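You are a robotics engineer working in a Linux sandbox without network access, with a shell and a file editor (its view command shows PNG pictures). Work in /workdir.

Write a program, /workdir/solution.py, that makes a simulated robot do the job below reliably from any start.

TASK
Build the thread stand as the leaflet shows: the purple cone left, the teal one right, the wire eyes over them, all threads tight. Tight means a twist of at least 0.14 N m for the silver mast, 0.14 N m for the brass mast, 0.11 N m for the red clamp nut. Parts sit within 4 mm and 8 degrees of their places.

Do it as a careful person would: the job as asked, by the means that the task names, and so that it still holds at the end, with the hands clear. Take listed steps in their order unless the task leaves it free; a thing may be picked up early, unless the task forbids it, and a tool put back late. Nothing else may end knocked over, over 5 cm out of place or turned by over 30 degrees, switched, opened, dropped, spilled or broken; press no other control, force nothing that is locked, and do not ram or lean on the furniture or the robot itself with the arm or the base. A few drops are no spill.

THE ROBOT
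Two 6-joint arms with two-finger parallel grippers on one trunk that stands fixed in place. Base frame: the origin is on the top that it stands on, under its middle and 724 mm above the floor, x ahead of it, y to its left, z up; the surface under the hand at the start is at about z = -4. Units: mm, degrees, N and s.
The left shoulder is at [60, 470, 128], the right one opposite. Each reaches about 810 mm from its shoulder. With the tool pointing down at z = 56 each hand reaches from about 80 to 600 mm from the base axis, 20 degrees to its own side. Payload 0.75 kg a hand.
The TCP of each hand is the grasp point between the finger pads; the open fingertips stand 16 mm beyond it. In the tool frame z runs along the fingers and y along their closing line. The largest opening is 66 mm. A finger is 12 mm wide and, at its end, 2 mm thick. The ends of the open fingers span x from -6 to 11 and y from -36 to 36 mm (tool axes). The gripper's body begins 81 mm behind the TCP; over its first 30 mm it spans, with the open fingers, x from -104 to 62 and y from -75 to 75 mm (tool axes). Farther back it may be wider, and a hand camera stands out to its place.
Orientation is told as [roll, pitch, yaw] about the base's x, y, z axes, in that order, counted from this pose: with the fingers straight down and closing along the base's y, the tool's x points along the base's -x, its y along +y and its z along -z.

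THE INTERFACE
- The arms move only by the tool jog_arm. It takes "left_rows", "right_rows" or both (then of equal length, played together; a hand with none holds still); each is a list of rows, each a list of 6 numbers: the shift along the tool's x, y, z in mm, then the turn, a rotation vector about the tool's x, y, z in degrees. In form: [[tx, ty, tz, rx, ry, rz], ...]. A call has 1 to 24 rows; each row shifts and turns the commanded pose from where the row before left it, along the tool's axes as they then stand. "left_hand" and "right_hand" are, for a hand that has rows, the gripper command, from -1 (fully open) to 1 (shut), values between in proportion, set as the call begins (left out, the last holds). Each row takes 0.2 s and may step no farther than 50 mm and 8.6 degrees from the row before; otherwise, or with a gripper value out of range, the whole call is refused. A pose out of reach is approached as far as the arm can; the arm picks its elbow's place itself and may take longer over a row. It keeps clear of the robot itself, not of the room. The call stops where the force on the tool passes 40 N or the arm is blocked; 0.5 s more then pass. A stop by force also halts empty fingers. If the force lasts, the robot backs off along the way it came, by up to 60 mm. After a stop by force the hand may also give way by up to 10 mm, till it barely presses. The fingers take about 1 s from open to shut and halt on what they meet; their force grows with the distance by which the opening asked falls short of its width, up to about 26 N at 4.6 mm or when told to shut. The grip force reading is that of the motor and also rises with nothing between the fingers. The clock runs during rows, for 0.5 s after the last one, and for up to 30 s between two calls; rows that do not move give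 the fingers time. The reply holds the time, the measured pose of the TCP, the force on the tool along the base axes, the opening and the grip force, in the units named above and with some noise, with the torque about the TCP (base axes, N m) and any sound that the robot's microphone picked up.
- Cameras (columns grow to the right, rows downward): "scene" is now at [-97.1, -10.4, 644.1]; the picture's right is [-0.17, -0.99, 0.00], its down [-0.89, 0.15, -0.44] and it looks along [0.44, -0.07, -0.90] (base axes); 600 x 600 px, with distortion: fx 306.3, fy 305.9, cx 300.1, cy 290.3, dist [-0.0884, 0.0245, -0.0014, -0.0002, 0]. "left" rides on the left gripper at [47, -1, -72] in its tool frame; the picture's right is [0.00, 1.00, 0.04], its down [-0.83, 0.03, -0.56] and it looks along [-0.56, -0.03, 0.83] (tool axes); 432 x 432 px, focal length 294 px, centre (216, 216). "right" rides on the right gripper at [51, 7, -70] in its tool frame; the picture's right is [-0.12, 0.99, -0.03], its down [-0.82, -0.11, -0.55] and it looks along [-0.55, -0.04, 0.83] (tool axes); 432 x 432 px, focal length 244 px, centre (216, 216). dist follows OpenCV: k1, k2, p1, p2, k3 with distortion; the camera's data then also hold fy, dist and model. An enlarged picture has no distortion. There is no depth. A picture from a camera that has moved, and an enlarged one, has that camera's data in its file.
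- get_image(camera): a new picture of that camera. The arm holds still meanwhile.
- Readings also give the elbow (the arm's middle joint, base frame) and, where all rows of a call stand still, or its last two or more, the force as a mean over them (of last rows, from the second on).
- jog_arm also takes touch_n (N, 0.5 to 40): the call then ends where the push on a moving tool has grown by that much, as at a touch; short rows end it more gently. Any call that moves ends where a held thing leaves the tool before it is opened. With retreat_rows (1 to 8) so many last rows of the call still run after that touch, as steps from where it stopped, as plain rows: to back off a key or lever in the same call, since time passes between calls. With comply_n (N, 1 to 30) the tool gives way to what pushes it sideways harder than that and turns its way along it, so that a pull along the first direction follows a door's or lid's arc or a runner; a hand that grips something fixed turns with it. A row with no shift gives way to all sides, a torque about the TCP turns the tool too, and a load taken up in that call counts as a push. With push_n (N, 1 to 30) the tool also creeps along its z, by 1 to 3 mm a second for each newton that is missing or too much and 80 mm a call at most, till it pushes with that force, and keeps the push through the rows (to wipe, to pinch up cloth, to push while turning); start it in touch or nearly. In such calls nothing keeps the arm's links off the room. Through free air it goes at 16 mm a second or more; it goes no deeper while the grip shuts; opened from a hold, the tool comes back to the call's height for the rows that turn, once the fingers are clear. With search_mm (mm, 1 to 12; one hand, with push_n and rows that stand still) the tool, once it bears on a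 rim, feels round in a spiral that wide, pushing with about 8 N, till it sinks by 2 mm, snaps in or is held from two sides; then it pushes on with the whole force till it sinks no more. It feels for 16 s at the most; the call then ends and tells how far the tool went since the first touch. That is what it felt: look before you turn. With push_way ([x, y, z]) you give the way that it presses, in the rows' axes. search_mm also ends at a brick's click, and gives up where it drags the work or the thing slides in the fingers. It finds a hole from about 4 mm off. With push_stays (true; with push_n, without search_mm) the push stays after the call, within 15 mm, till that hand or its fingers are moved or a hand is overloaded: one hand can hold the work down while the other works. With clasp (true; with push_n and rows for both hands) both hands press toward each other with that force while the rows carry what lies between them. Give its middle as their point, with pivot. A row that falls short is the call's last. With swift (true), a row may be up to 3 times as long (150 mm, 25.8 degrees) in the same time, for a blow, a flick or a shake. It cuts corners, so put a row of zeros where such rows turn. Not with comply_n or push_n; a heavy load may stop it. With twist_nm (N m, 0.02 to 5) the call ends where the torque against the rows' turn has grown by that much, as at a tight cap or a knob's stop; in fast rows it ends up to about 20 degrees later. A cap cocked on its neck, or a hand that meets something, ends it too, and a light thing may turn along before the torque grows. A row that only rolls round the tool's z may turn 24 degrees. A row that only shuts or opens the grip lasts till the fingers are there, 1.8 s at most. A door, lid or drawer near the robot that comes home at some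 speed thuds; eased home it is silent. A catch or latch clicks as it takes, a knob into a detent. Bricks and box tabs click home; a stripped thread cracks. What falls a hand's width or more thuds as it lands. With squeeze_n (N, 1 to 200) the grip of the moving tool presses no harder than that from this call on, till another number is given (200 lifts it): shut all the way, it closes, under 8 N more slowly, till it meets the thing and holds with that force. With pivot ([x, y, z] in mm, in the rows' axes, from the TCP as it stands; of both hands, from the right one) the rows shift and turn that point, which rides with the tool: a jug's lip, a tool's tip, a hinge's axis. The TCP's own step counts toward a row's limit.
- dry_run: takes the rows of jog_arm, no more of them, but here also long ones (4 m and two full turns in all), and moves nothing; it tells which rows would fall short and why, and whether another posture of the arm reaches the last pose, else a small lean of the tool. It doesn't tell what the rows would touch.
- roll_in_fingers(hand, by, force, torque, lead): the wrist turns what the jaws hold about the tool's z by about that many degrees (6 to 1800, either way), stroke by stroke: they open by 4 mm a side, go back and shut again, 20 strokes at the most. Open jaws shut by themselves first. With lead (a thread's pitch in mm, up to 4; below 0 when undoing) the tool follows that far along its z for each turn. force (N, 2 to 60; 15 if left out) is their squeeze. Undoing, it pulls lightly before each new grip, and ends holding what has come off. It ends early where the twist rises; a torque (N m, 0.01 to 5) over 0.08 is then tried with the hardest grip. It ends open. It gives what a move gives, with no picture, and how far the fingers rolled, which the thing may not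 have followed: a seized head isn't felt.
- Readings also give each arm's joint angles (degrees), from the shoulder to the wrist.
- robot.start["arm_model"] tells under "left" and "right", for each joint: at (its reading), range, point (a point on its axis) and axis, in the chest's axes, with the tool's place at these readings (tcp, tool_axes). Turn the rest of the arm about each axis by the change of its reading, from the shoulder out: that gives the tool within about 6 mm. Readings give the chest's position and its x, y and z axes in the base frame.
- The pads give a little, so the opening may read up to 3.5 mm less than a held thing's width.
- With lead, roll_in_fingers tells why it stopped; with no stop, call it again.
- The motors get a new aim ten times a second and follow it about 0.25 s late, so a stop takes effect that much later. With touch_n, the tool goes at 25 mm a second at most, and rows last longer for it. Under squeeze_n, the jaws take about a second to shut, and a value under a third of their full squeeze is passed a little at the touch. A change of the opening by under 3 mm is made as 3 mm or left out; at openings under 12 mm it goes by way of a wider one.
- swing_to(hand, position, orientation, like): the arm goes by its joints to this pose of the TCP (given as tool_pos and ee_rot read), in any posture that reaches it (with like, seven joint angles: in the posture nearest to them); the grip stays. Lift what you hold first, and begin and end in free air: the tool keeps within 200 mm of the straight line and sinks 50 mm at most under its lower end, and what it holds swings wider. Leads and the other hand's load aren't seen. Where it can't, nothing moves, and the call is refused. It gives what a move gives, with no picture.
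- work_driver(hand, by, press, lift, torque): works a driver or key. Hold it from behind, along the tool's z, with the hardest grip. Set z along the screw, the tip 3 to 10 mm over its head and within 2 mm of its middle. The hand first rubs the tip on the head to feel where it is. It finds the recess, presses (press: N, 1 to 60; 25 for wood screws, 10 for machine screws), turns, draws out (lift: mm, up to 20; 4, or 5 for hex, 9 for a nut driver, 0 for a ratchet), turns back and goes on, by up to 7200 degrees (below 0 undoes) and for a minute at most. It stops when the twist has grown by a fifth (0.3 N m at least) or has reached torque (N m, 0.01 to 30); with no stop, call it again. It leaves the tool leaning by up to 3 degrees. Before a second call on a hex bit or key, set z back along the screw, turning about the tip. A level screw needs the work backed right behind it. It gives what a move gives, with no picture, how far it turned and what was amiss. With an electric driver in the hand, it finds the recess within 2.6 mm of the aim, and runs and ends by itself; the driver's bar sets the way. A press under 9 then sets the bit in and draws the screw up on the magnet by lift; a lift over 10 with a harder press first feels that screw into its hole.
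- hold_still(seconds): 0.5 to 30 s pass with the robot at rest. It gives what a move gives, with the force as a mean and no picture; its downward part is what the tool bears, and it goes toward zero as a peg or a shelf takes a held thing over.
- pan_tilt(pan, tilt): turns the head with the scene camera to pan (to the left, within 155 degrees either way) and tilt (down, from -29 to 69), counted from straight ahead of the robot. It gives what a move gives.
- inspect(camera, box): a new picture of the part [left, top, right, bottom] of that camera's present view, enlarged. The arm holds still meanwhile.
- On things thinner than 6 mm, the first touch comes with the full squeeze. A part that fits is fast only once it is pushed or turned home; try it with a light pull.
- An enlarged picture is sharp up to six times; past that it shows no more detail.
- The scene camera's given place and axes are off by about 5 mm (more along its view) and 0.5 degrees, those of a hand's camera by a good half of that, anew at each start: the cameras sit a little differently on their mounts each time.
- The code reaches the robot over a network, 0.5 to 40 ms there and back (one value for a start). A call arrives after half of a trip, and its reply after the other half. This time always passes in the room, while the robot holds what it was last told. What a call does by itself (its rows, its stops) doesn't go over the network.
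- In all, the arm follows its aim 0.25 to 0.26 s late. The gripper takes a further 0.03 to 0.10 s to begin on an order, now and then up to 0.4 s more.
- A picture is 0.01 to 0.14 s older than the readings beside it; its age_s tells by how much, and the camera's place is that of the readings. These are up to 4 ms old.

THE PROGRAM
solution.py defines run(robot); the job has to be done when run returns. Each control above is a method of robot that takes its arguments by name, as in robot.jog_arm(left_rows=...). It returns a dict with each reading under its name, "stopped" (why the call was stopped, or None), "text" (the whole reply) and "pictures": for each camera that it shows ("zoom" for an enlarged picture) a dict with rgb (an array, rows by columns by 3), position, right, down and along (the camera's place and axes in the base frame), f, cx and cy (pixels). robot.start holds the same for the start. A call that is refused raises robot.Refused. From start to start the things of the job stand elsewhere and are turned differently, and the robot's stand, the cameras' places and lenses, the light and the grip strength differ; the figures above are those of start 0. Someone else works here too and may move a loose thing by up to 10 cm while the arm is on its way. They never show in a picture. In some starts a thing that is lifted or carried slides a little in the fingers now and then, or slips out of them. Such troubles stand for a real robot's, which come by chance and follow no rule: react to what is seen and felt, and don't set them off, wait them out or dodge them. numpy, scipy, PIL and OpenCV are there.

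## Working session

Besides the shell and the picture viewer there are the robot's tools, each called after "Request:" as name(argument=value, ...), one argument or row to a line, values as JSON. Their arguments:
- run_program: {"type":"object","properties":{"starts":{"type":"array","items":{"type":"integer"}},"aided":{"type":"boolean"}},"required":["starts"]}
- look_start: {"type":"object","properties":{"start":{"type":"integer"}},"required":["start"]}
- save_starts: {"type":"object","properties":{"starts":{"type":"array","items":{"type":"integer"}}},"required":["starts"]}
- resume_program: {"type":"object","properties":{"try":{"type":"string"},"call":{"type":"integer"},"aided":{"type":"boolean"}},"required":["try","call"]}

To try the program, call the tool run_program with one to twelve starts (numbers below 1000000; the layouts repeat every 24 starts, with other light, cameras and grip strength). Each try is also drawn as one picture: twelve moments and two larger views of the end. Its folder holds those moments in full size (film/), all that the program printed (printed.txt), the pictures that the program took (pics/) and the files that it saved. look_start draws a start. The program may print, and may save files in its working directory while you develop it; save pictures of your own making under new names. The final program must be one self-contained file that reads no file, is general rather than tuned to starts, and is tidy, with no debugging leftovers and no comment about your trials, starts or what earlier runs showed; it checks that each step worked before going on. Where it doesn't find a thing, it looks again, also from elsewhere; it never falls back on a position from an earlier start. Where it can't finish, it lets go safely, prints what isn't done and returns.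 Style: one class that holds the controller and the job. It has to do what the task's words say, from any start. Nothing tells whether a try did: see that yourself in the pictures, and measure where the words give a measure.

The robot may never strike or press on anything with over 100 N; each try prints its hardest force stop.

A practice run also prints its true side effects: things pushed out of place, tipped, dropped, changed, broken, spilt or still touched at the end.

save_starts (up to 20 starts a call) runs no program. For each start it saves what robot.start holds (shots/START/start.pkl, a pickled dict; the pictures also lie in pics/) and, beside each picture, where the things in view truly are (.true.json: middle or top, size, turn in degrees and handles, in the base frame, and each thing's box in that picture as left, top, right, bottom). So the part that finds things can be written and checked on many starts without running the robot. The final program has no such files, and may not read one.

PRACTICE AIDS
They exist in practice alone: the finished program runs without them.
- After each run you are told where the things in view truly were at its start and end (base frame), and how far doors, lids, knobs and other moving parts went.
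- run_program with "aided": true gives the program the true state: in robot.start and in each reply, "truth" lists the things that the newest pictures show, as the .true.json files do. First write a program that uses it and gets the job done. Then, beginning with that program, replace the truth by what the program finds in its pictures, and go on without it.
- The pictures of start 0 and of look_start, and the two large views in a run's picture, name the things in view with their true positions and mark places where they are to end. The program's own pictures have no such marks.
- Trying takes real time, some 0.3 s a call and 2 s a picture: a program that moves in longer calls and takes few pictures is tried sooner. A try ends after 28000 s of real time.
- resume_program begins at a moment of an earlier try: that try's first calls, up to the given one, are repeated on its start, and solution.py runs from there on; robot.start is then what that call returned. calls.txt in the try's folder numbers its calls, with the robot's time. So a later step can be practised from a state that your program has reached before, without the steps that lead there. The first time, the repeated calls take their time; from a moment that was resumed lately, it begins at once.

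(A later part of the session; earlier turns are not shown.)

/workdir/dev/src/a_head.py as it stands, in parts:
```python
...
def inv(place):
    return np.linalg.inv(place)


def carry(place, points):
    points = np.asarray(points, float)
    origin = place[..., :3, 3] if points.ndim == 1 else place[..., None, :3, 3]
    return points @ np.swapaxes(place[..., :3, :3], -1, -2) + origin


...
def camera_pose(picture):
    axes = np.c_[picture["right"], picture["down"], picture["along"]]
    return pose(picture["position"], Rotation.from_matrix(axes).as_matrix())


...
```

```bash
cd /workdir && cat dev/collect.py && cat dev/ba.py && cat mont.py && cat dev/vis.py
```

```text
import pickle
def run(robot):
    r=robot.start
    for sd,sg in (('left',1),('right',-1)):
        sh=shift(60,sg*470,128)
        T=pose(r[sd+'_tool_pos'],Rotation.from_euler('xyz',r[sd+'_ee_rot'],degrees=True).as_matrix())@DOWN
        mid=T.copy(); mid[:3,3]=[230,sg*380,270]
        park=shift(230,sg*400,250)@spin('z',-sg*82*DEG)@spin('y',-30*DEG)@DOWN
        qs=joints_for(inv(sh)@np.array([T,mid,park]))
        path=np.vstack([np.linspace(qs[0],qs[1],10),np.linspace(qs[1],qs[2],15)[1:]])
        Ts=links(path)[-1]
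        rows=[[float(x) for x in step_of(inv(a)@b)/spread(1,1)] for a,b in zip(Ts,Ts[1:])]
        r=robot.jog_arm(**{sd+'_rows':rows})
    r.pop('pictures')
    out={}
    for c in ('scene','left','right'):
        g=robot.get_image(camera=c); out[c]=[g['pictures'][c]]
        if c=='scene': truth=g['truth']
    p=out['scene'][0]
    def box(X,rad):
        Y=carry(inv(camera_pose(p)),X); u=np.array([p['cx'],p['cy']])+p['f']*Y[:2]/Y[2]; h=rad*p['f']/Y[2]; u=np.clip(u,h,600-h)
        return [float(x) for x in np.r_[u-h,u+h]]
    L=[([230,-30,0],480),([230,170,20],290),([230,-240,20],290),([450,-380,130],260)]+[([x,y,20],125) for x in (110,220,340) for y in np.linspace(-420,330,7)]
    for X,rad in L: out['scene'].append(robot.inspect(camera='scene',box=box(X,rad))['pictures']['zoom'])
    for c in ('left','right'): out[c].append(robot.inspect(camera=c,box=[106,80,326,300])['pictures']['zoom'])
    pickle.dump((robot.start,r,truth,out),open('survey.pkl','wb'))
from shapes0 import *
import pickle,time
from PIL import Image
np.set_printoptions(precision=2,suppress=True,linewidth=200)
def meas(v,C,X,D,R):
    u,Y=project(v,C,X); n=normals(v,C,Y,D); off,w=candidates(v,u,n,R)
    g=np.c_[n,-(n*Y[:,:2]).sum(1)/Y[:,2]]*(v.f/Y[:,2:]); g=g@C[:3,:3].T
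    return g,off,w
def robust(J,off,w,H0,b0,s0,wt=1,s1=1.0):
    x=np.zeros(J.shape[1])
    for s in np.r_[np.geomspace(s0,s1,8),s1,s1]:
        r=off-(J@x)[:,None]; p=w*np.exp(-.5*(r/s)**2); z=p.sum(1)
        t=(p*off).sum(1)/(z+1e-12); W=wt*z/(z+.15)/s**2
        H=H0+(J.T*W)@J; x=np.linalg.solve(H,b0+J.T@(W*t))
    return x,z/(z+.15),H
def locate(vs,C,objs,extra=(),R=40):
    v=vs[0]; k=2; F=field(v,k); X,D,_=points(v,C,objs,6,10,extra); best=(-1,)
    for a in np.radians([-4,-2,0,2,4]):
        C2=C@pose([0,0,0],rv([0,0,a])); u,Y=project(v,C2,X); s,d=vote(F,(u+.5)/k-.5,normals(v,C2,Y,D),R//k)
        if s>best[0]:
            a0=unit(np.r_[(u.mean(0)-v.c)/v.f,1]); a1=unit(np.r_[(u.mean(0)+d*k-v.c)/v.f,1]); best=(s,C2@pose([0,0,0],rv(np.cross(a1,a0))))
    C0=C; C=best[1]
    for Rr,use in ((14,vs[:1]),(10,vs[:1]),(6,vs[:1]),(8,vs),(4,vs)):
        Js=[];O=[];W=[]
        for v in use:
            X,D,_=points(v,C,objs,5,-4,extra)
            if not len(X): continue
            g,off,w=meas(v,C,X,D,Rr); Js.append(-np.c_[g,np.cross(X-C[:3,3],g)]);O.append(off);W.append(w)
        H0=np.diag(1/np.r_[[5.]*3,[.03]*3]**2); e=np.r_[C0[:3,3]-C[:3,3],lg(C0[:3,:3]@C[:3,:3].T)]
        x,z,H=robust(np.vstack(Js),np.vstack(O),np.vstack(W),H0,H0@e,Rr/2,s1=max(1,Rr/6)); C=nudge(C,x)
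    return C,z.mean(),np.linalg.inv(H)
if __name__=='__main__':
    st,things,log=pickle.load(open('/workdir/runs/007_start0/log.pkl','rb'))
    things=things+[t for t in st['truth'] if 'board' in t['name']][:1]
    P=dict(P0); P.update(sx=-26,c_r3=10,sa_rb=25,px=82,kh=16)
    O=[list(from_truth(t)) for t in things]
    R=rv([0,0,np.radians(-111)])@rv([0,np.radians(95),0]); O[6][1]=pose(np.array(things[6]['centre'])-R[:,2]*50.5,R)
    O0=[o[1].copy() for o in O]
    stations=[]
    from kin import reading
    for cam,r,p,zs in log:
        if not zs: continue
        M=inv(campose(p))@reading(r,cam) if cam!='scene' else None
        stations.append(Bag(cam=cam,r=r,C=campose(p),C0=campose(p),M=M,vs=[view(p)]+[view(z) for i,z in zs]))
    keys=list(P)
    def extra(s): return [] if s.M is None else [(fingers(66),s.C@s.M)]
    def bundle(sts,R):
        S=shapes(P); objs=[(S[k],T) for k,T in O]; Sd=[shapes({**P,k:P[k]+.01}) for k in keys]
        n=len(keys)+6*len(O)+6*len(sts); Js=[];Of=[];W=[]
        for si,s in enumerate(sts):
            for v in s.vs[(1 if s.cam=='scene' else 0):]:
                X,D,rec=points(v,s.C,objs,6,-4,extra(s))
                if not len(X): continue
                g,off,w=meas(v,s.C,X,D,R); J=np.zeros((len(X),n)); c=len(keys)+6*len(O)+6*si
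                J[:,c:c+6]=-np.c_[g,np.cross(X-s.C[:3,3],g)]; o=0
                for i,j,N,idx in rec:
                    sl=slice(o,o+len(idx)); o+=len(idx); k,T=O[i]; c=len(keys)+6*i
                    J[sl,c:c+6]=np.c_[g[sl],np.cross(X[sl]-T[:3,3],g[sl])]
                    for a,S2 in enumerate(Sd):
                        s2,s1=S2[k][j],S[k][j]
                        if np.array_equal(s2.p,s1.p) and np.array_equal(s2.at,s1.at) and getattr(s1,'z',0)==getattr(s2,'z',0): continue
                        Wm=T@s2.at; x=sample(s2,apply(inv(Wm),s.C[:3,3]),1,N)[0][idx]
                        J[sl,a]=((apply(Wm,x)-X[sl])*g[sl]).sum(1)*100
                Js.append(J);Of.append(off);W.append(w)
        sg=np.r_[[.5]*len(keys),np.concatenate([[.05,.05,.005,1e-5,1e-5,.01] if i not in (1,4,6) else [.3,.3,.05,.02,.02,.02] for i in range(len(O))]),np.tile([10,10,10,.1,.1,.1],len(sts))]
        e=np.zeros(n)
        for k in ('sz','sp_h','c_h','s_h','b_h','n_h'): sg[keys.index(k)]=.05; e[keys.index(k)]=P0[k]-P[k]
        for i in range(len(O)): e[len(keys)+6*i:][:3]=O0[i][:3,3]-O[i][1][:3,3]
        sg[len(keys)]=3
        x,z,H=robust(np.vstack(Js),np.vstack(Of),np.vstack(W),np.diag(1/sg**2),e/sg**2,R/2,s1=max(.8,R/5))
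        for a,k in enumerate(keys): P[k]+=x[a]
        for i,o in enumerate(O): o[1]=nudge(o[1],x[len(keys)+6*i:][:6])
        for i,s in enumerate(sts): s.C=nudge(s.C,x[len(keys)+6*len(O)+6*i:][:6])
        print(R,z.mean(),len(z),flush=True)
    def loc(s):
        S=shapes(P); s.C,q,_=locate(s.vs,s.C0,[(S[k],T) for k,T in O],[] if s.M is None else [(fingers(66),s.C0@s.M)]); print(s.cam,'%.2f'%q,s.C0[:3,3],s.C[:3,3]-s.C0[:3,3],np.degrees(lg(s.C[:3,:3]@s.C0[:3,:3].T)))
    loc(stations[0])
    for R in (12,10,8,6): bundle(stations[:1],R)
    for s in stations[1:]: loc(s)
    for R in (10,8,6,6,4,4,3,3): bundle(stations,R)
    print({k:round(float(v),1) for k,v in P.items()})
    for (k,T),T0 in zip(O,O0): print(k,T[:3,3]-T0[:3,3],T[:3,2])
    pickle.dump((P,O,stations),open('ba.pkl','wb'))
    S=shapes(P)
    ims=[cv2.resize(draw(v,stations[0].C,[(S[k],T) for k,T in O],1,7)[(0 if i in(0,10) else 130):(600 if i in(0,10) else 470),(0 if i in(0,10) else 130):(600 if i in(0,10) else 470)],(400,400),interpolation=cv2.INTER_AREA) for i,v in enumerate(stations[0].vs[1:])]
    ims.append(ims[0]*0)
    Image.fromarray(np.vstack([np.hstack(ims[i*4:i*4+4]) for i in range(3)])).save('/workdir/pics/m.png')
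import sys, numpy as np
from PIL import Image, ImageDraw
def mont(files,out,cols=3,size=500):
    ims=[]
    for f in files:
        im=Image.open(f).convert('RGB'); s=size/max(im.size); im=im.resize((int(im.size[0]*s),int(im.size[1]*s)),Image.LANCZOS)
        c=Image.new('RGB',(size,size)); c.paste(im,(0,0)); ImageDraw.Draw(c).text((3,3),'/'.join(f.split('/')[-3::2]),fill=(255,255,0)); ims.append(c)
    rows=(len(ims)+cols-1)//cols
    M=Image.new('RGB',(cols*size,rows*size))
    for i,c in enumerate(ims): M.paste(c,((i%cols)*size,(i//cols)*size))
    M.save(out)
if __name__=='__main__':
    mont(sys.argv[4:],sys.argv[1],int(sys.argv[2]),int(sys.argv[3]))
import numpy as np, cv2
from types import SimpleNamespace as Bag
from kin import rv,lg,pose
EYE=np.eye(4)
def shift(x,y,z): return pose([x,y,z],np.eye(3))
def inv(T): return pose(-T[:3,:3].T@T[:3,3],T[:3,:3].T)
def apply(T,X): return np.asarray(X)@T[:3,:3].T+T[:3,3]
def unit(v): return v/(np.linalg.norm(v,axis=-1,keepdims=True)+1e-12)
def lathe(profile,at=EYE):
    p=np.array(profile,float); d=unit(np.diff(p,axis=0))
    return Bag(round=True,at=at,p=p,n=np.c_[d[:,1],-d[:,0]])
def prism(poly,z0,z1,at=EYE):
    p=np.array(poly,float); d=unit(np.roll(p,-1,0)-p)
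    n=np.c_[d[:,1],-d[:,0]]
    return Bag(round=False,at=at,p=p,n=n,z=(z0,z1),planes=np.vstack([np.c_[n,np.zeros(len(n)),-(n*p).sum(1)],[0,0,1,-z1],[0,0,-1,z0]]))
from scipy.spatial import ConvexHull
def hull(P): return Bag(round=False,at=EYE,planes=np.unique(ConvexHull(P).equations.round(5),axis=0))
def fingers(w,m=4):
    return [hull([(sx*(x+m),sg*(w/2+y),z) for sx in (1,-1) for x,t,z in ((6,2,16+m),(27,24,-48),(27,24,-80)) for y in (-m,t+m)]) for sg in (1,-1)]
def box(x0,x1,y0,y1,z0,z1,at=EYE): return prism([(x0,y0),(x1,y0),(x1,y1),(x0,y1)],z0,z1,at)
def curves(s,e):
    "list of ('c',r,z,vis-fn) / ('l',a,b)"
    out=[]
    if s.round:
        rho,az=np.hypot(e[0],e[1]),np.arctan2(e[1],e[0])
        for i in range(1,len(s.p)-1): out.append(('c',i))
        for k in range(len(s.n)):
            nr,nz=s.n[k]; (r0,z0),(r1,z1)=s.p[k:k+2]
            c=(r0-nz/nr*(e[2]-z0))/rho if nr>.05 else 9
            for sg in (1,-1):
                a=az+sg*np.arccos(np.clip(c,-1,1))
                out.append(('l',np.array([r0*np.cos(a),r0*np.sin(a),z0]),np.array([r1*np.cos(a),r1*np.sin(a),z1]),abs(c)<1))
    else:
        f=((e[:2]-s.p)*s.n).sum(1)>0; m=len(s.p)
        for k in range(m):
            a,b=s.p[k],s.p[(k+1)%m]
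            out.append(('l',np.r_[a,s.z[0]],np.r_[b,s.z[0]],f[k] or e[2]<s.z[0]))
            out.append(('l',np.r_[a,s.z[1]],np.r_[b,s.z[1]],f[k] or e[2]>s.z[1]))
            out.append(('l',np.r_[a,s.z[0]],np.r_[a,s.z[1]],f[k]!=f[k-1] or (f[k] and s.n[k]@s.n[k-1]<.5)))
    return out
def sample(s,e,step,ref=None):
    X=[];D=[];V=[];N=[];I=[]
    for j,c in enumerate(curves(s,e)):
        if c[0]=='c':
            i=c[1]; r,z=s.p[i]; n=ref[j] if ref else max(int(2*np.pi*r/step),4)
            a=np.arange(n)*2*np.pi/n; co,si=np.cos(a),np.sin(a); er=e[0]*co+e[1]*si-r
            X.append(np.c_[r*co,r*si,np.full(n,z)]); D.append(np.c_[-si,co,0*a])
            V.append((np.outer(er,s.n[i-1:i+1,0])+s.n[i-1:i+1,1]*(e[2]-z)).max(1)>0)
        else:
            _,a,b,v=c; n=ref[j] if ref else (int(np.linalg.norm(b-a)/step+.7) if v else 0)
            t=(np.arange(n)[:,None]+.5)/max(n,1); X.append(a+t*(b-a)); D.append(np.tile(unit(b-a),(n,1))); V.append(np.ones(n,bool))
        N.append(n); I.append(np.full(n,j))
    return np.vstack(X),np.vstack(D),np.concatenate(V),N,np.concatenate(I)
def hides(s,X,e,gap=1.5):
    d=e-X; L=np.linalg.norm(d,axis=1); d=d/L[:,None]
    with np.errstate(all='ignore'):
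        if not s.round:
            n=s.planes[:,:3]; o=-s.planes[:,3]-.1
            a=d@n.T; t=(o-X@n.T)/a
            return np.maximum(np.where(a<0,t,-1e9).max(1),gap)<np.minimum(np.where(a>=0,t,1e9).min(1),L)
        nr,nz=s.n.T; c=(s.n*s.p[:-1]).sum(1)
        u=c-nz*X[:,2:3]; w=-nz*d[:,2:3]
        A=nr**2*(d[:,:2]**2).sum(1)[:,None]-w*w; B=nr**2*(d[:,:2]*X[:,:2]).sum(1)[:,None]-u*w; C=nr**2*(X[:,:2]**2).sum(1)[:,None]-u*u
        q=np.sqrt(B*B-A*C+1e-9); out=np.zeros(len(X),bool); seg=np.diff(s.p,axis=0)
        for t in ((-B+q)/A,(-B-q)/A):
            r=np.hypot(X[:,:1]+t*d[:,:1],X[:,1:2]+t*d[:,1:2])-s.p[:-1,0]; z=X[:,2:3]+t*d[:,2:3]-s.p[:-1,1]
            k=(r*seg[:,0]+z*seg[:,1])/(seg**2).sum(1)
            out|=((t>gap)&(t<L[:,None])&(k>=0)&(k<=1)&(np.abs(r*nr+z*nz)<.01)).any(1)
        return out
def campose(p): 
    R=np.c_[p['right'],p['down'],p['along']]; U,_,V=np.linalg.svd(R); return pose(p['position'],U@V)
def view(p):
    rgb=p['rgb']
    if 'dist' in p:
        K=np.array([[p['f'],0,p['cx']],[0,p['fy'],p['cy']],[0,0,1]]); K2=K.copy();K2[1,1]=p['f']; rgb=cv2.undistort(rgb,K,np.array(p['dist']),None,K2)
    im=cv2.GaussianBlur(np.log(rgb.astype(np.float32)+40),(0,0),.8)
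    g=im.mean(2,keepdims=True); im=g+2.5*(im-g)
    return Bag(rgb=rgb,im=im,lin=cv2.GaussianBlur(rgb.astype(np.float32),(0,0),.7),f=p['f'],c=np.array([p['cx'],p['cy']])-.5,n=rgb.shape[1::-1])
def project(v,C,X):
    Y=apply(inv(C),X); return v.c+v.f*Y[...,:2]/Y[...,2:],Y
def normals(v,C,Y,D):
    d=D@C[:3,:3]; t=unit(d[:,:2]*Y[:,2:]-Y[:,:2]*d[:,2:]); return np.c_[-t[:,1],t[:,0]]
def candidates(v,u,n,R,K=4):
    s=np.arange(-R-2,R+3); t=np.c_[-n[:,1],n[:,0]]; P=0
    for o in (-2,0,2):
        m=(u[:,None]+s[None,:,None]*n[:,None]+o*t[:,None]).astype(np.float32)
        P=P+cv2.remap(v.lin,m,None,cv2.INTER_LINEAR,borderMode=cv2.BORDER_REPLICATE)/3
    d=(P[:,2:]-P[:,:-2]); g=d.mean(2,keepdims=True); G=np.linalg.norm(g+2.5*(d-g),axis=2)
    a,b,c=G[:,:-2],G[:,1:-1],G[:,2:]
    st=b/(P[:,2:-2].mean(2)+40)
    st=np.where((b>a)&(b>=c),st,0); pos=s[2:-2]+.5*(a-c)/np.minimum(a-2*b+c,-1e-6)
    k=np.argsort(-st,1)[:,:K]; st=np.take_along_axis(st,k,1)
    return np.where(st>0,np.take_along_axis(pos,k,1),0),np.clip((st-.025)/.1,0,1)
def field(v,k):
    im=cv2.resize(v.im,None,fx=1/k,fy=1/k,interpolation=cv2.INTER_AREA) if k>1 else v.im
    gx=cv2.Sobel(im,-1,1,0)/4; gy=cv2.Sobel(im,-1,0,1)/4
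    xx,yy,xy=(gx*gx).sum(2),(gy*gy).sum(2),(gx*gy).sum(2)
    return (xx-yy+2j*xy)/(xx+yy+.1**2)
def vote(F,u,n,R):
    w=np.conj((n[:,0]+1j*n[:,1])**2); Fp=np.pad(F,2*R+1); S=np.zeros((2*R+1,2*R+1),np.complex64)
    for (x,y),c in zip(np.round(u).astype(int),w):
        if -R<=x<F.shape[1]+R and -R<=y<F.shape[0]+R: S+=Fp[y+R+1:y+3*R+2,x+R+1:x+3*R+2]*np.complex64(c)
    S=S.real; y,x=np.unravel_index(S.argmax(),S.shape)
    return S[y,x],np.array([x-R,y-R])
def nudge(T,x): return pose(T[:3,3]+x[:3],rv(x[3:])@T[:3,:3])
def rounded(P,r,n=4):
    P=np.array(P,float); out=[]
    for i in range(len(P)):
        a,b=unit(P[i]-P[i-1]),unit(P[(i+1)%len(P)]-P[i]); th=np.arccos(a@b); c=P[i]-a*r[i]*np.tan(th/2)+r[i]*np.array([-a[1],a[0]])
        t=np.arctan2(-a[0],a[1])+np.linspace(0,th,n+1); out+=list(c+r[i]*np.c_[np.cos(t),np.sin(t)])
    return out
```

View /workdir/start0/pics/000_scene.png

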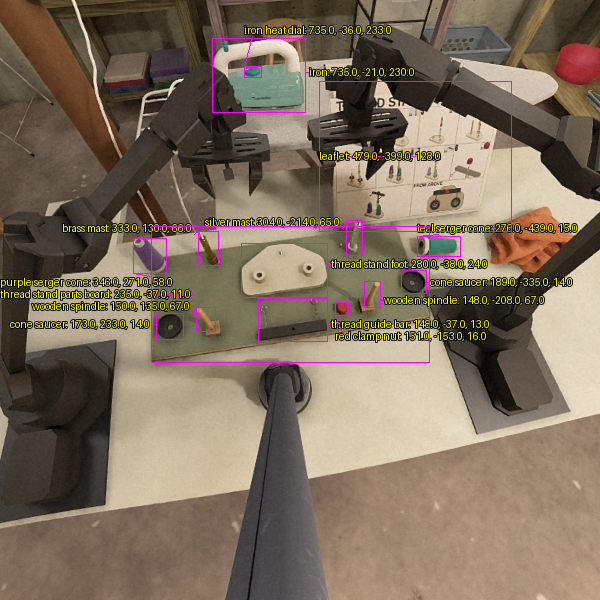

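```bash
cd /workdir && rm -f dev/ba.pkl dev/ba1.pkl && python -c "
import pickle,glob,numpy as np,cv2
from PIL import Image
ims=[];ov=[]
for f in sorted(glob.glob('runs/010_start*/survey.pkl')):
    s,r,t,o=pickle.load(open(f,'rb'))
    im=cv2.resize(o['scene'][4]['rgb'],(450,450),interpolation=cv2.INTER_AREA).copy(); cv2.putText(im,f[9:16],(5,20),0,.6,(255,255,0),2); ims.append(im)
    im=cv2.resize(o['scene'][1]['rgb'][100:500],(600,400),interpolation=cv2.INTER_AREA).copy(); cv2.putText(im,f[9:16],(5,20),0,.6,(255,255,0),2); ov.append(im)
ims.append(ims[0]*0); ov.append(ov[0]*0)
Image.fromarray(np.vstack([np.hstack(ims[i*4:i*4+4]) for i in range(3)])).save('pics/m.png')
Image.fromarray(np.vstack([np.hstack(ov[i*3:i*3+3]) for i in range(4)])).save('pics/m2.png')
"
```

```text
(no output)
```

View /workdir/pics/m.png

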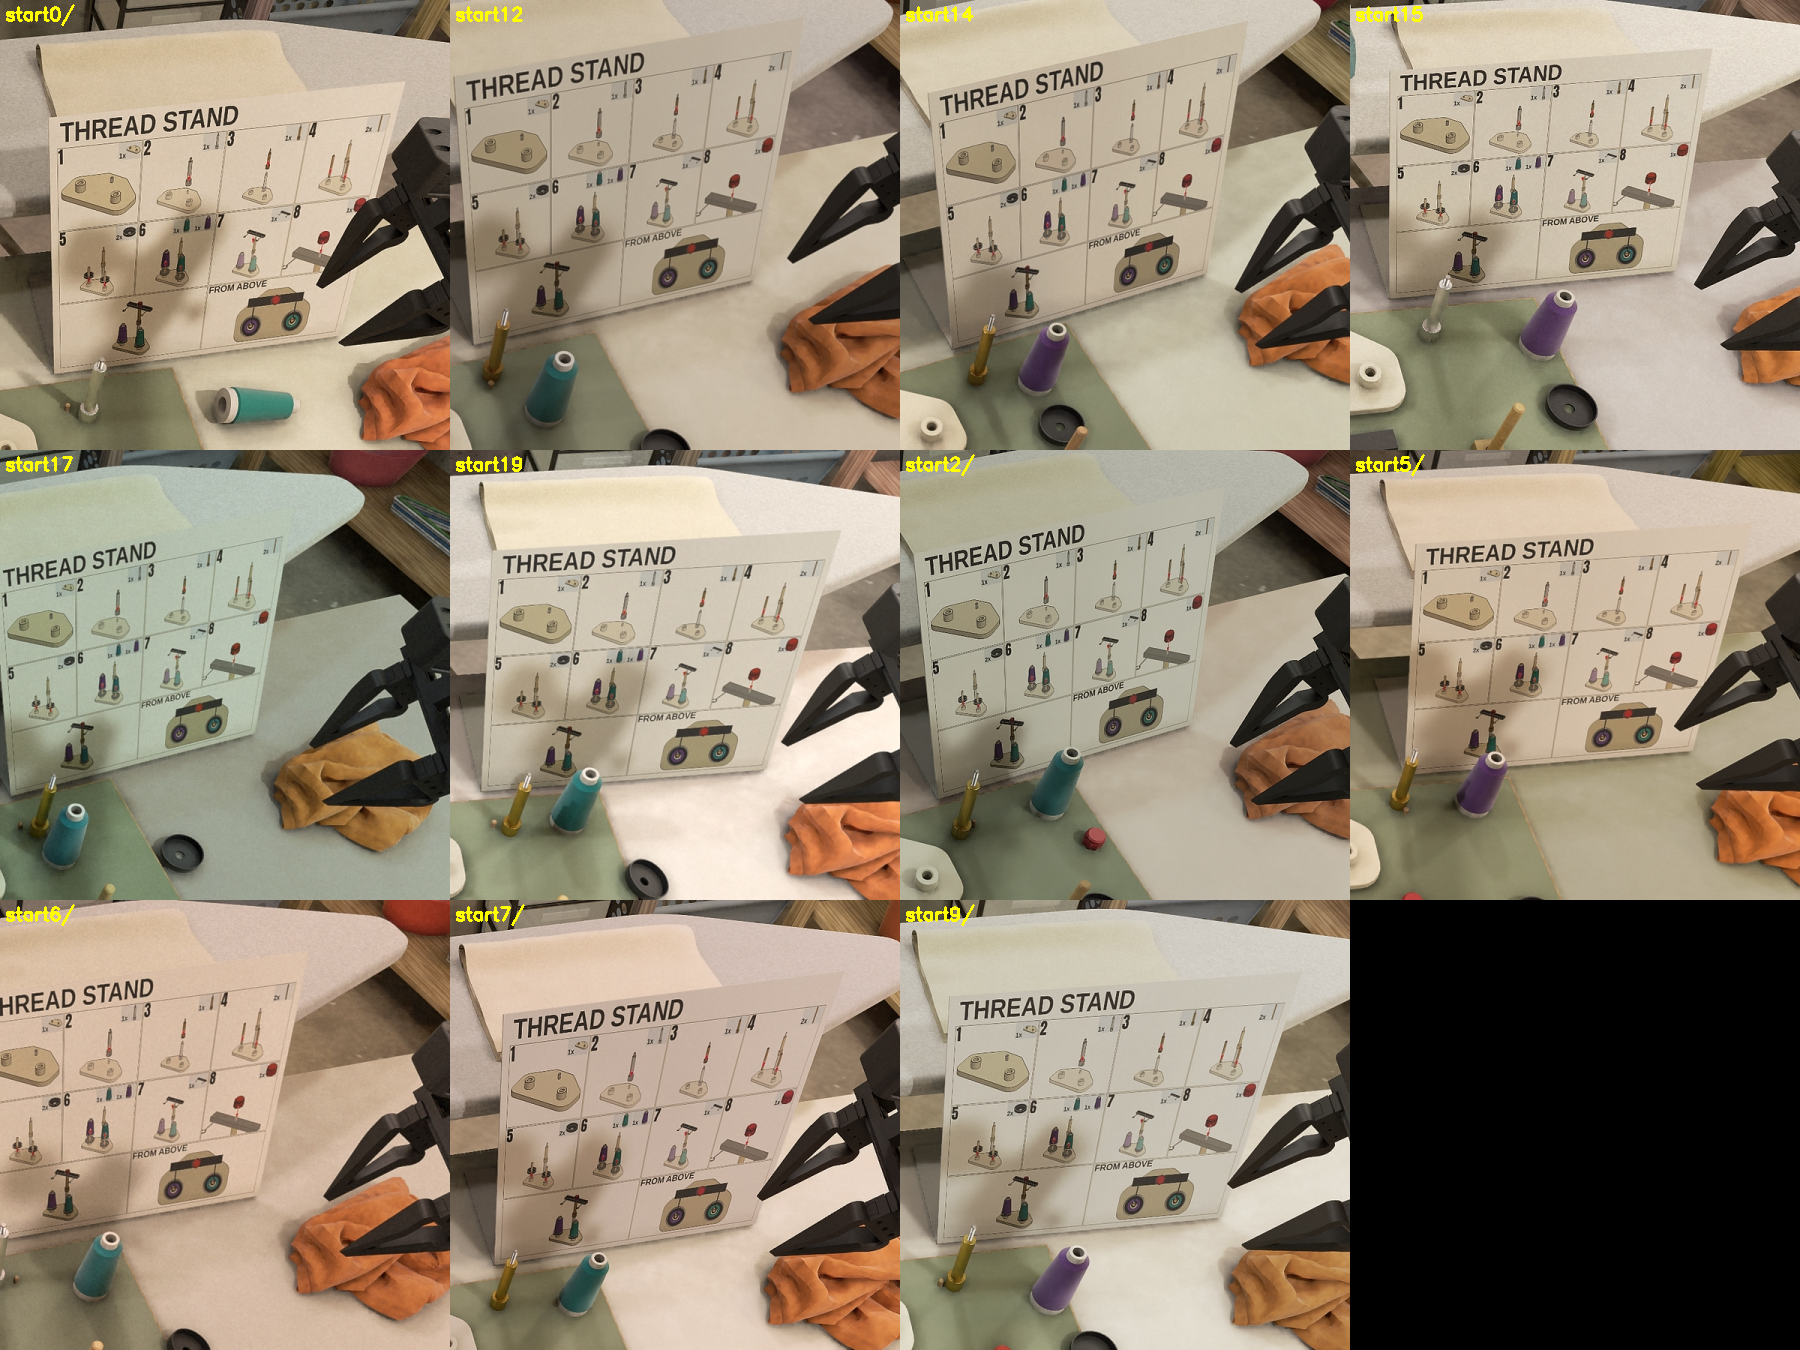

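View /workdir/pics/m2.png

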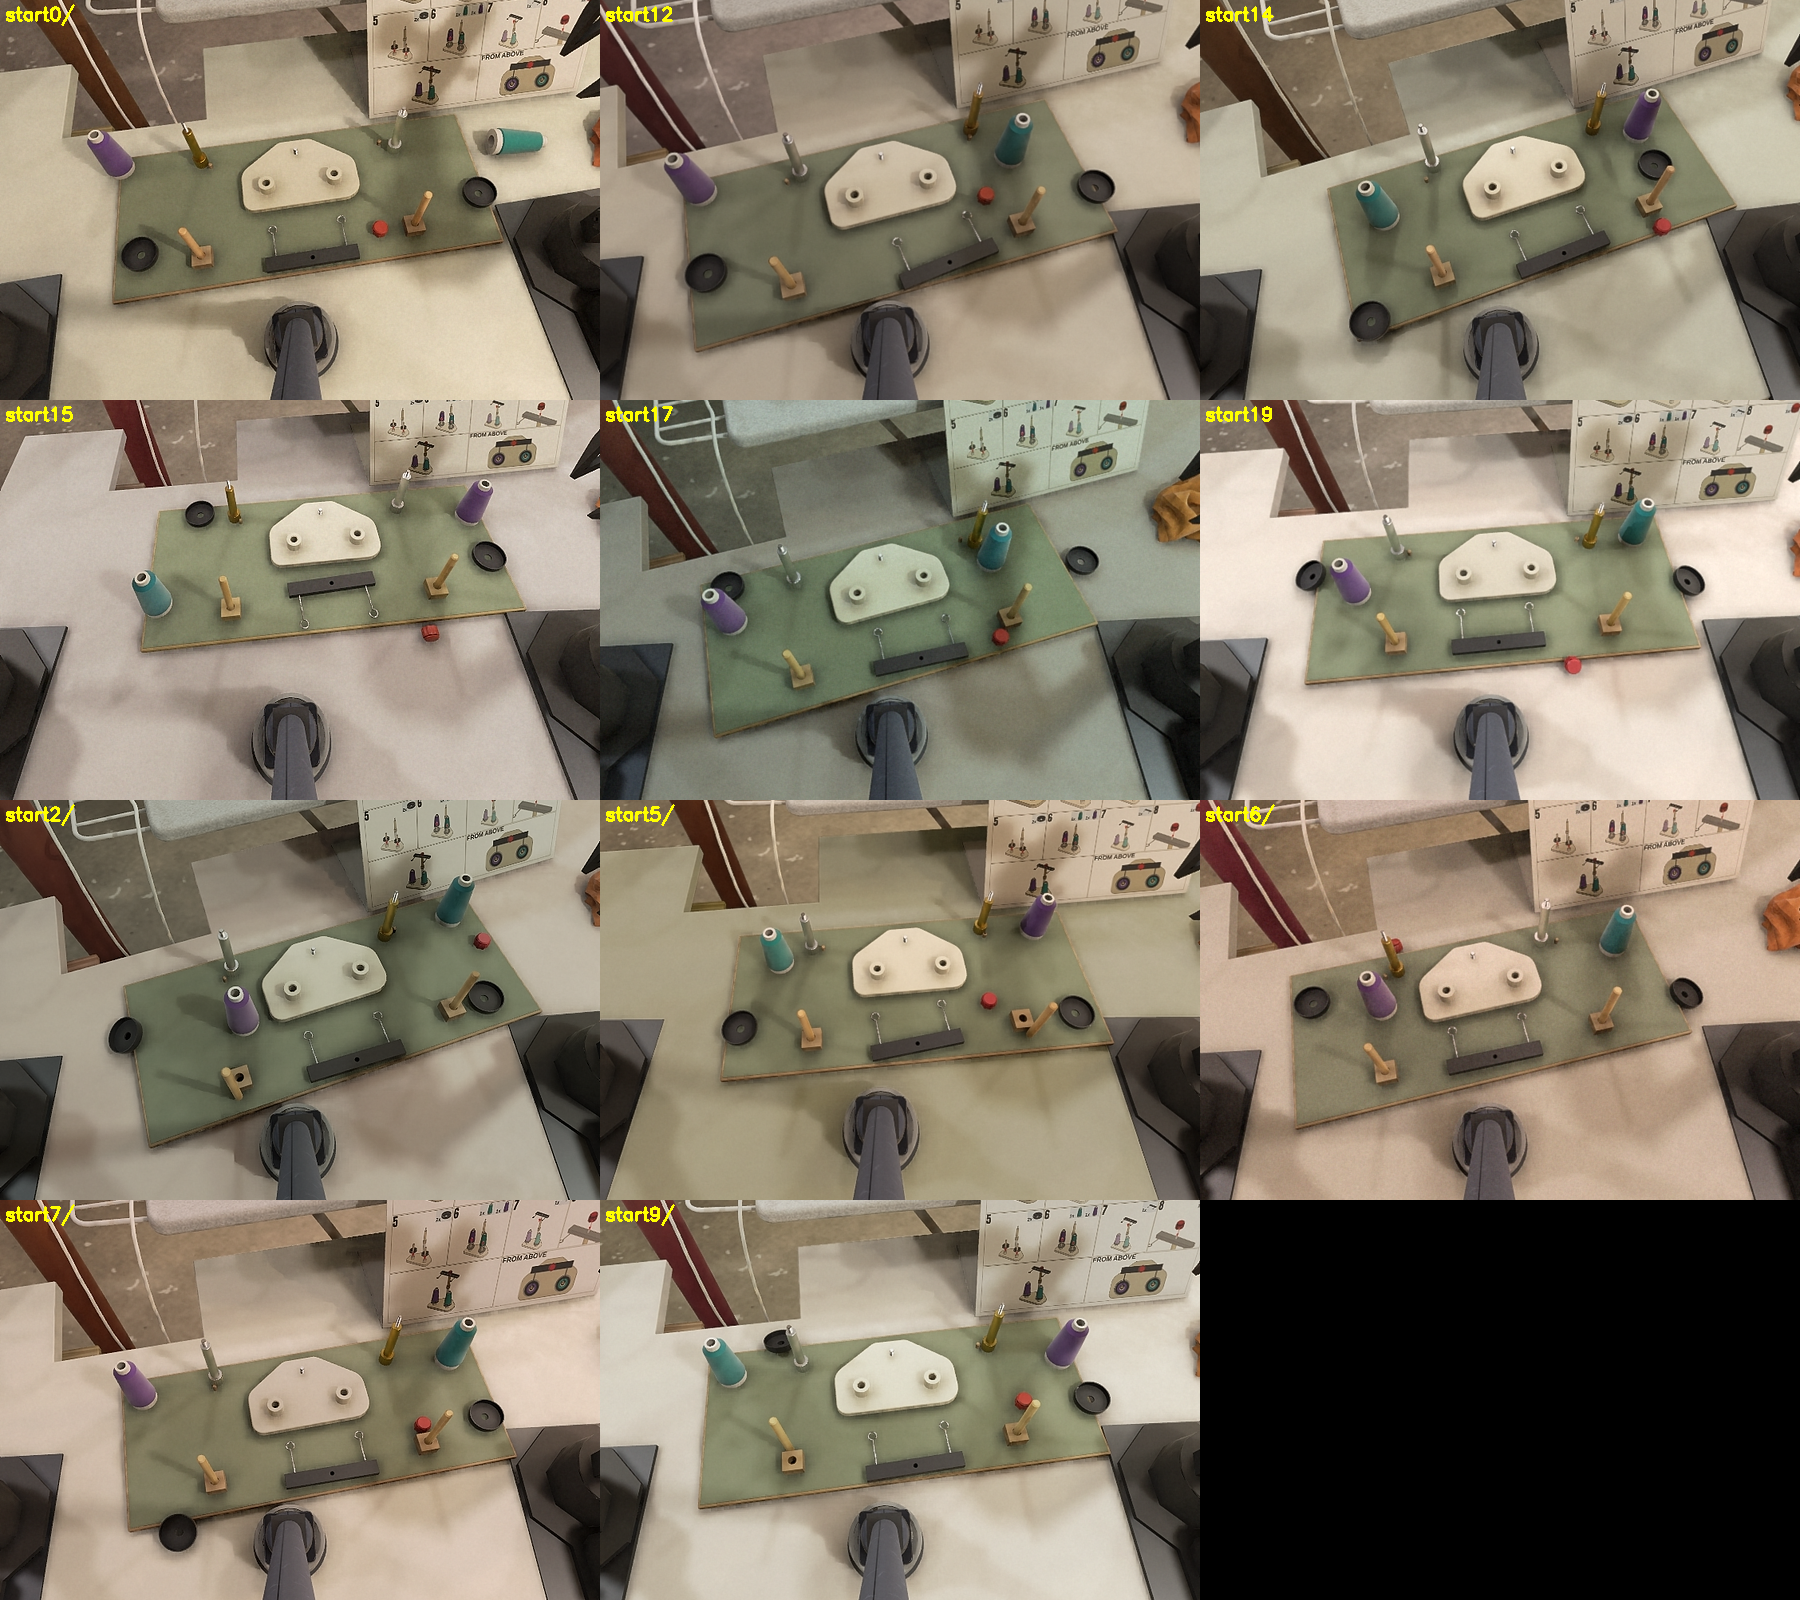

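```bash
cd /workdir && cat > dev/t1.py <<'EOF'
import pickle,glob,sys
exec(open('/workdir/dev/src/a_head.py').read())
np.set_printoptions(precision=2,suppress=True,linewidth=200)
print([(i,[('D' if 'dist' in s['pictures'][c] else '')+str(int(s['pictures'][c]['f'])) for c in ('scene','left','right')]) for i in range(0,24,2) for s in [pickle.load(open(f'shots/{i}/start.pkl','rb'))]])
s,r,t,o=pickle.load(open('runs/010_start0/survey.pkl','rb'))
p=o['scene'][0]
print({k:v for k,v in p.items() if k!='rgb'}); print({k:v for k,v in o['left'][1].items() if k!='rgb'}); print(r['text']); print(list(s))
for (X,rad),z in zip([([x,y,20],125) for x in (110,) for y in np.linspace(-420,330,7)],o['scene'][5:]):
    Y=carry(inv(camera_pose(p)),X); print(np.array([z['cx'],z['cy']])+z['f']*Y[:2]/Y[2], rad*z['f']/Y[2])
for x in t: print(x)
EOF
python dev/t1.py; cat runs/010_start0/calls.txt | head -5; ls runs/010_start0/pics | head
```

```text
[(0, ['D306', '294', '243']), (2, ['D303', '272', '264']), (4, ['D309', '235', '239']), (6, ['D255', '240', '258']), (8, ['D345', '256', '282']), (10, ['D311', '294', '236']), (12, ['D235', '291', '239']), (14, ['D267', '249', '281']), (16, ['D275', '277', '244']), (18, ['D267', '281', '249']), (20, ['D244', '257', '244']), (22, ['D342', '284', '277'])]
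{'position': array([-97.1, -10.5, 644.1]), 'right': array([-0.16, -0.99,  0.  ]), 'down': array([-0.89,  0.15, -0.44]), 'along': array([ 0.44, -0.07, -0.9 ]), 'f': 306.3, 'cx': 300.1, 'cy': 290.3, 'fy': 305.9, 'dist': array([-0.09,  0.02, -0.  , -0.  ,  0.  ]), 'model': 'radial', 'age_s': 0.024}
{'position': array([215.7, 478.7, 287.4]), 'right': array([ 0.99,  0.12, -0.04]), 'down': array([ 0.09, -0.42,  0.91]), 'along': array([ 0.1 , -0.9 , -0.42]), 'f': 577.8, 'cx': 216.0, 'cy': 267.1, 'age_s': 0.032}
time: 10.3
left_tool_pos: [227.6, 402.1, 250.2]
left_ee_rot: [0.0, -30.9, -81.9]
left_wrist_force: [3.0, -0.2, 1.2]
left_ft_torque: [0.02, 0.08, 0.02]
left_grip_width: 65.9
left_grip_force: 0.1
left_joint angles: [-12.3, -38.9, 0.0, 124.6, 30.9, 95.9, -91.4]
left_elbow: [-79.0, 440.0, 398.9]
right_tool_pos: [230.0, -400.6, 250.5]
right_ee_rot: [0.2, -30.5, 81.8]
right_wrist_force: [2.1, -0.9, 2.1]
right_ft_torque: [-0.05, 0.08, 0.01]
right_grip_width: 65.9
right_grip_force: 0.2
right_joint angles: [-11.2, -38.5, 0.0, 124.1, 30.5, 95.4, -90.4]
right_elbow: [-77.1, -442.8, 399.9]
right joints allow a turn about the tool's z of: [260.0, -80.0]
chest position: [-0.0, 0.1, 128.0]
chest axes: [[1.0, 0.0, 0.0], [0.0, 1.0, 0.0], [0.0, 0.0, 1.0]]
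head pan, tilt: [-9.5, 63.8]
['stopped', 'text', 'time', 'left_tool_pos', 'left_ee_rot', 'left_wrist_force', 'left_ft_torque', 'left_grip_width', 'left_grip_force', 'left_joint angles', 'left_elbow', 'right_tool_pos', 'right_ee_rot', 'right_wrist_force', 'right_ft_torque', 'right_grip_width', 'right_grip_force', 'right_joint angles', 'right_elbow', 'chest position', 'chest axes', 'head pan, tilt', 'truth', 'pictures', 'arm_model']
[269.32 294.52] 275.82020132578276
[284.85 294.53] 286.35751199825984
[293.62 295.5 ] 293.8788394046038
[299.86 296.22] 295.6919576352378
[306.88 292.38] 292.2736433289535
[318.17 286.88] 282.15802462527677
[338.02 279.54] 268.9304035824716
{'name': 'thread guide bar', 'centre': [148.0, -37.0, 13.0], 'size': [149.0, 78.0, 11.0], 'yaw': 90.0, 'tilt': 0, 'foot_top_z': [7.0, 19.0]}
{'name': 'wooden spindle', 'centre': [150.0, 135.0, 67.0], 'size': [11.0, 11.0, 119.0], 'yaw': 101.0, 'tilt': 0, 'foot_top_z': [7.0, 126.0]}
{'name': 'cone saucer', 'centre': [173.0, 233.0, 14.0], 'size': [57.0, 55.0, 13.0], 'yaw': 70.0, 'tilt': 0, 'foot_top_z': [7.0, 20.0]}
{'name': 'purple serger cone', 'centre': [346.0, 271.0, 58.0], 'size': [49.0, 46.0, 101.0], 'yaw': -178.0, 'tilt': 0, 'foot_top_z': [7.0, 108.0]}
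{'name': 'wooden spindle', 'centre': [148.0, -208.0, 67.0], 'size': [11.0, 11.0, 119.0], 'yaw': -121.0, 'tilt': 0, 'foot_top_z': [7.0, 126.0]}
{'name': 'cone saucer', 'centre': [189.0, -335.0, 14.0], 'size': [57.0, 55.0, 13.0], 'yaw': 56.0, 'tilt': 0, 'foot_top_z': [7.0, 20.0]}
{'name': 'teal serger cone', 'centre': [276.0, -439.0, 15.0], 'size': [49.0, 46.0, 101.0], 'yaw': 159.0, 'tilt': 95, 'foot_top_z': [-19.0, 50.0]}
{'name': 'silver mast', 'centre': [304.0, -214.0, 65.0], 'size': [24.0, 24.0, 116.0], 'yaw': 180.0, 'tilt': 0, 'foot_top_z': [7.0, 123.0]}
{'name': 'brass mast', 'centre': [333.0, 130.0, 66.0], 'size': [24.0, 24.0, 118.0], 'yaw': -40.0, 'tilt': 0, 'foot_top_z': [7.0, 125.0]}
{'name': 'red clamp nut', 'centre': [151.0, -153.0, 16.0], 'size': [26.0, 26.0, 18.0], 'yaw': 109.0, 'tilt': 0, 'foot_top_z': [7.0, 25.0]}
{'name': 'leaflet', 'centre': [479.0, -399.0, 128.0], 'size': [420.0, 193.0, 265.0], 'yaw': -90.0, 'tilt': 0, 'foot_top_z': [-4.0, 261.0]}
{'name': 'orange t-shirt', 'centre': [252.0, -704.0, 21.0], 'corners': [[189.0, -782.0, 27.0], [350.0, -795.0, 3.0], [287.0, -594.0, 4.0], [141.0, -668.0, 1.0]], 'top_z': 69.0, 'own_corners': [[270.0, -712.0, -3.0], [236.0, -653.0, -3.0], [215.0, -616.0, 1.0], [318.0, -777.0, -4.0]], 'lies_open': 0.24, 'neck': [252.0, -589.0, -3.0]}
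{'name': 'thread stand foot', 'centre': [280.0, -38.0, 24.0], 'size': [200.0, 129.0, 34.0], 'yaw': -90.0, 'tilt': 0, 'foot_top_z': [7.0, 41.0]}
{'name': 'thread stand parts board', 'centre': [235.0, -37.0, 11.0], 'size': [629.0, 267.0, 30.0], 'yaw': -90.0, 'tilt': 0, 'foot_top_z': [-4.0, 26.0]}
1 5.1 s jog_arm
2 10.3 s jog_arm
3 10.3 s get_image
4 10.3 s get_image
5 10.3 s get_image
000_left.json
000_left.png
000_right.json
000_right.png
000_scene.json
000_scene.png
005_scene.json
005_scene.png
006_left.json
006_left.png
```

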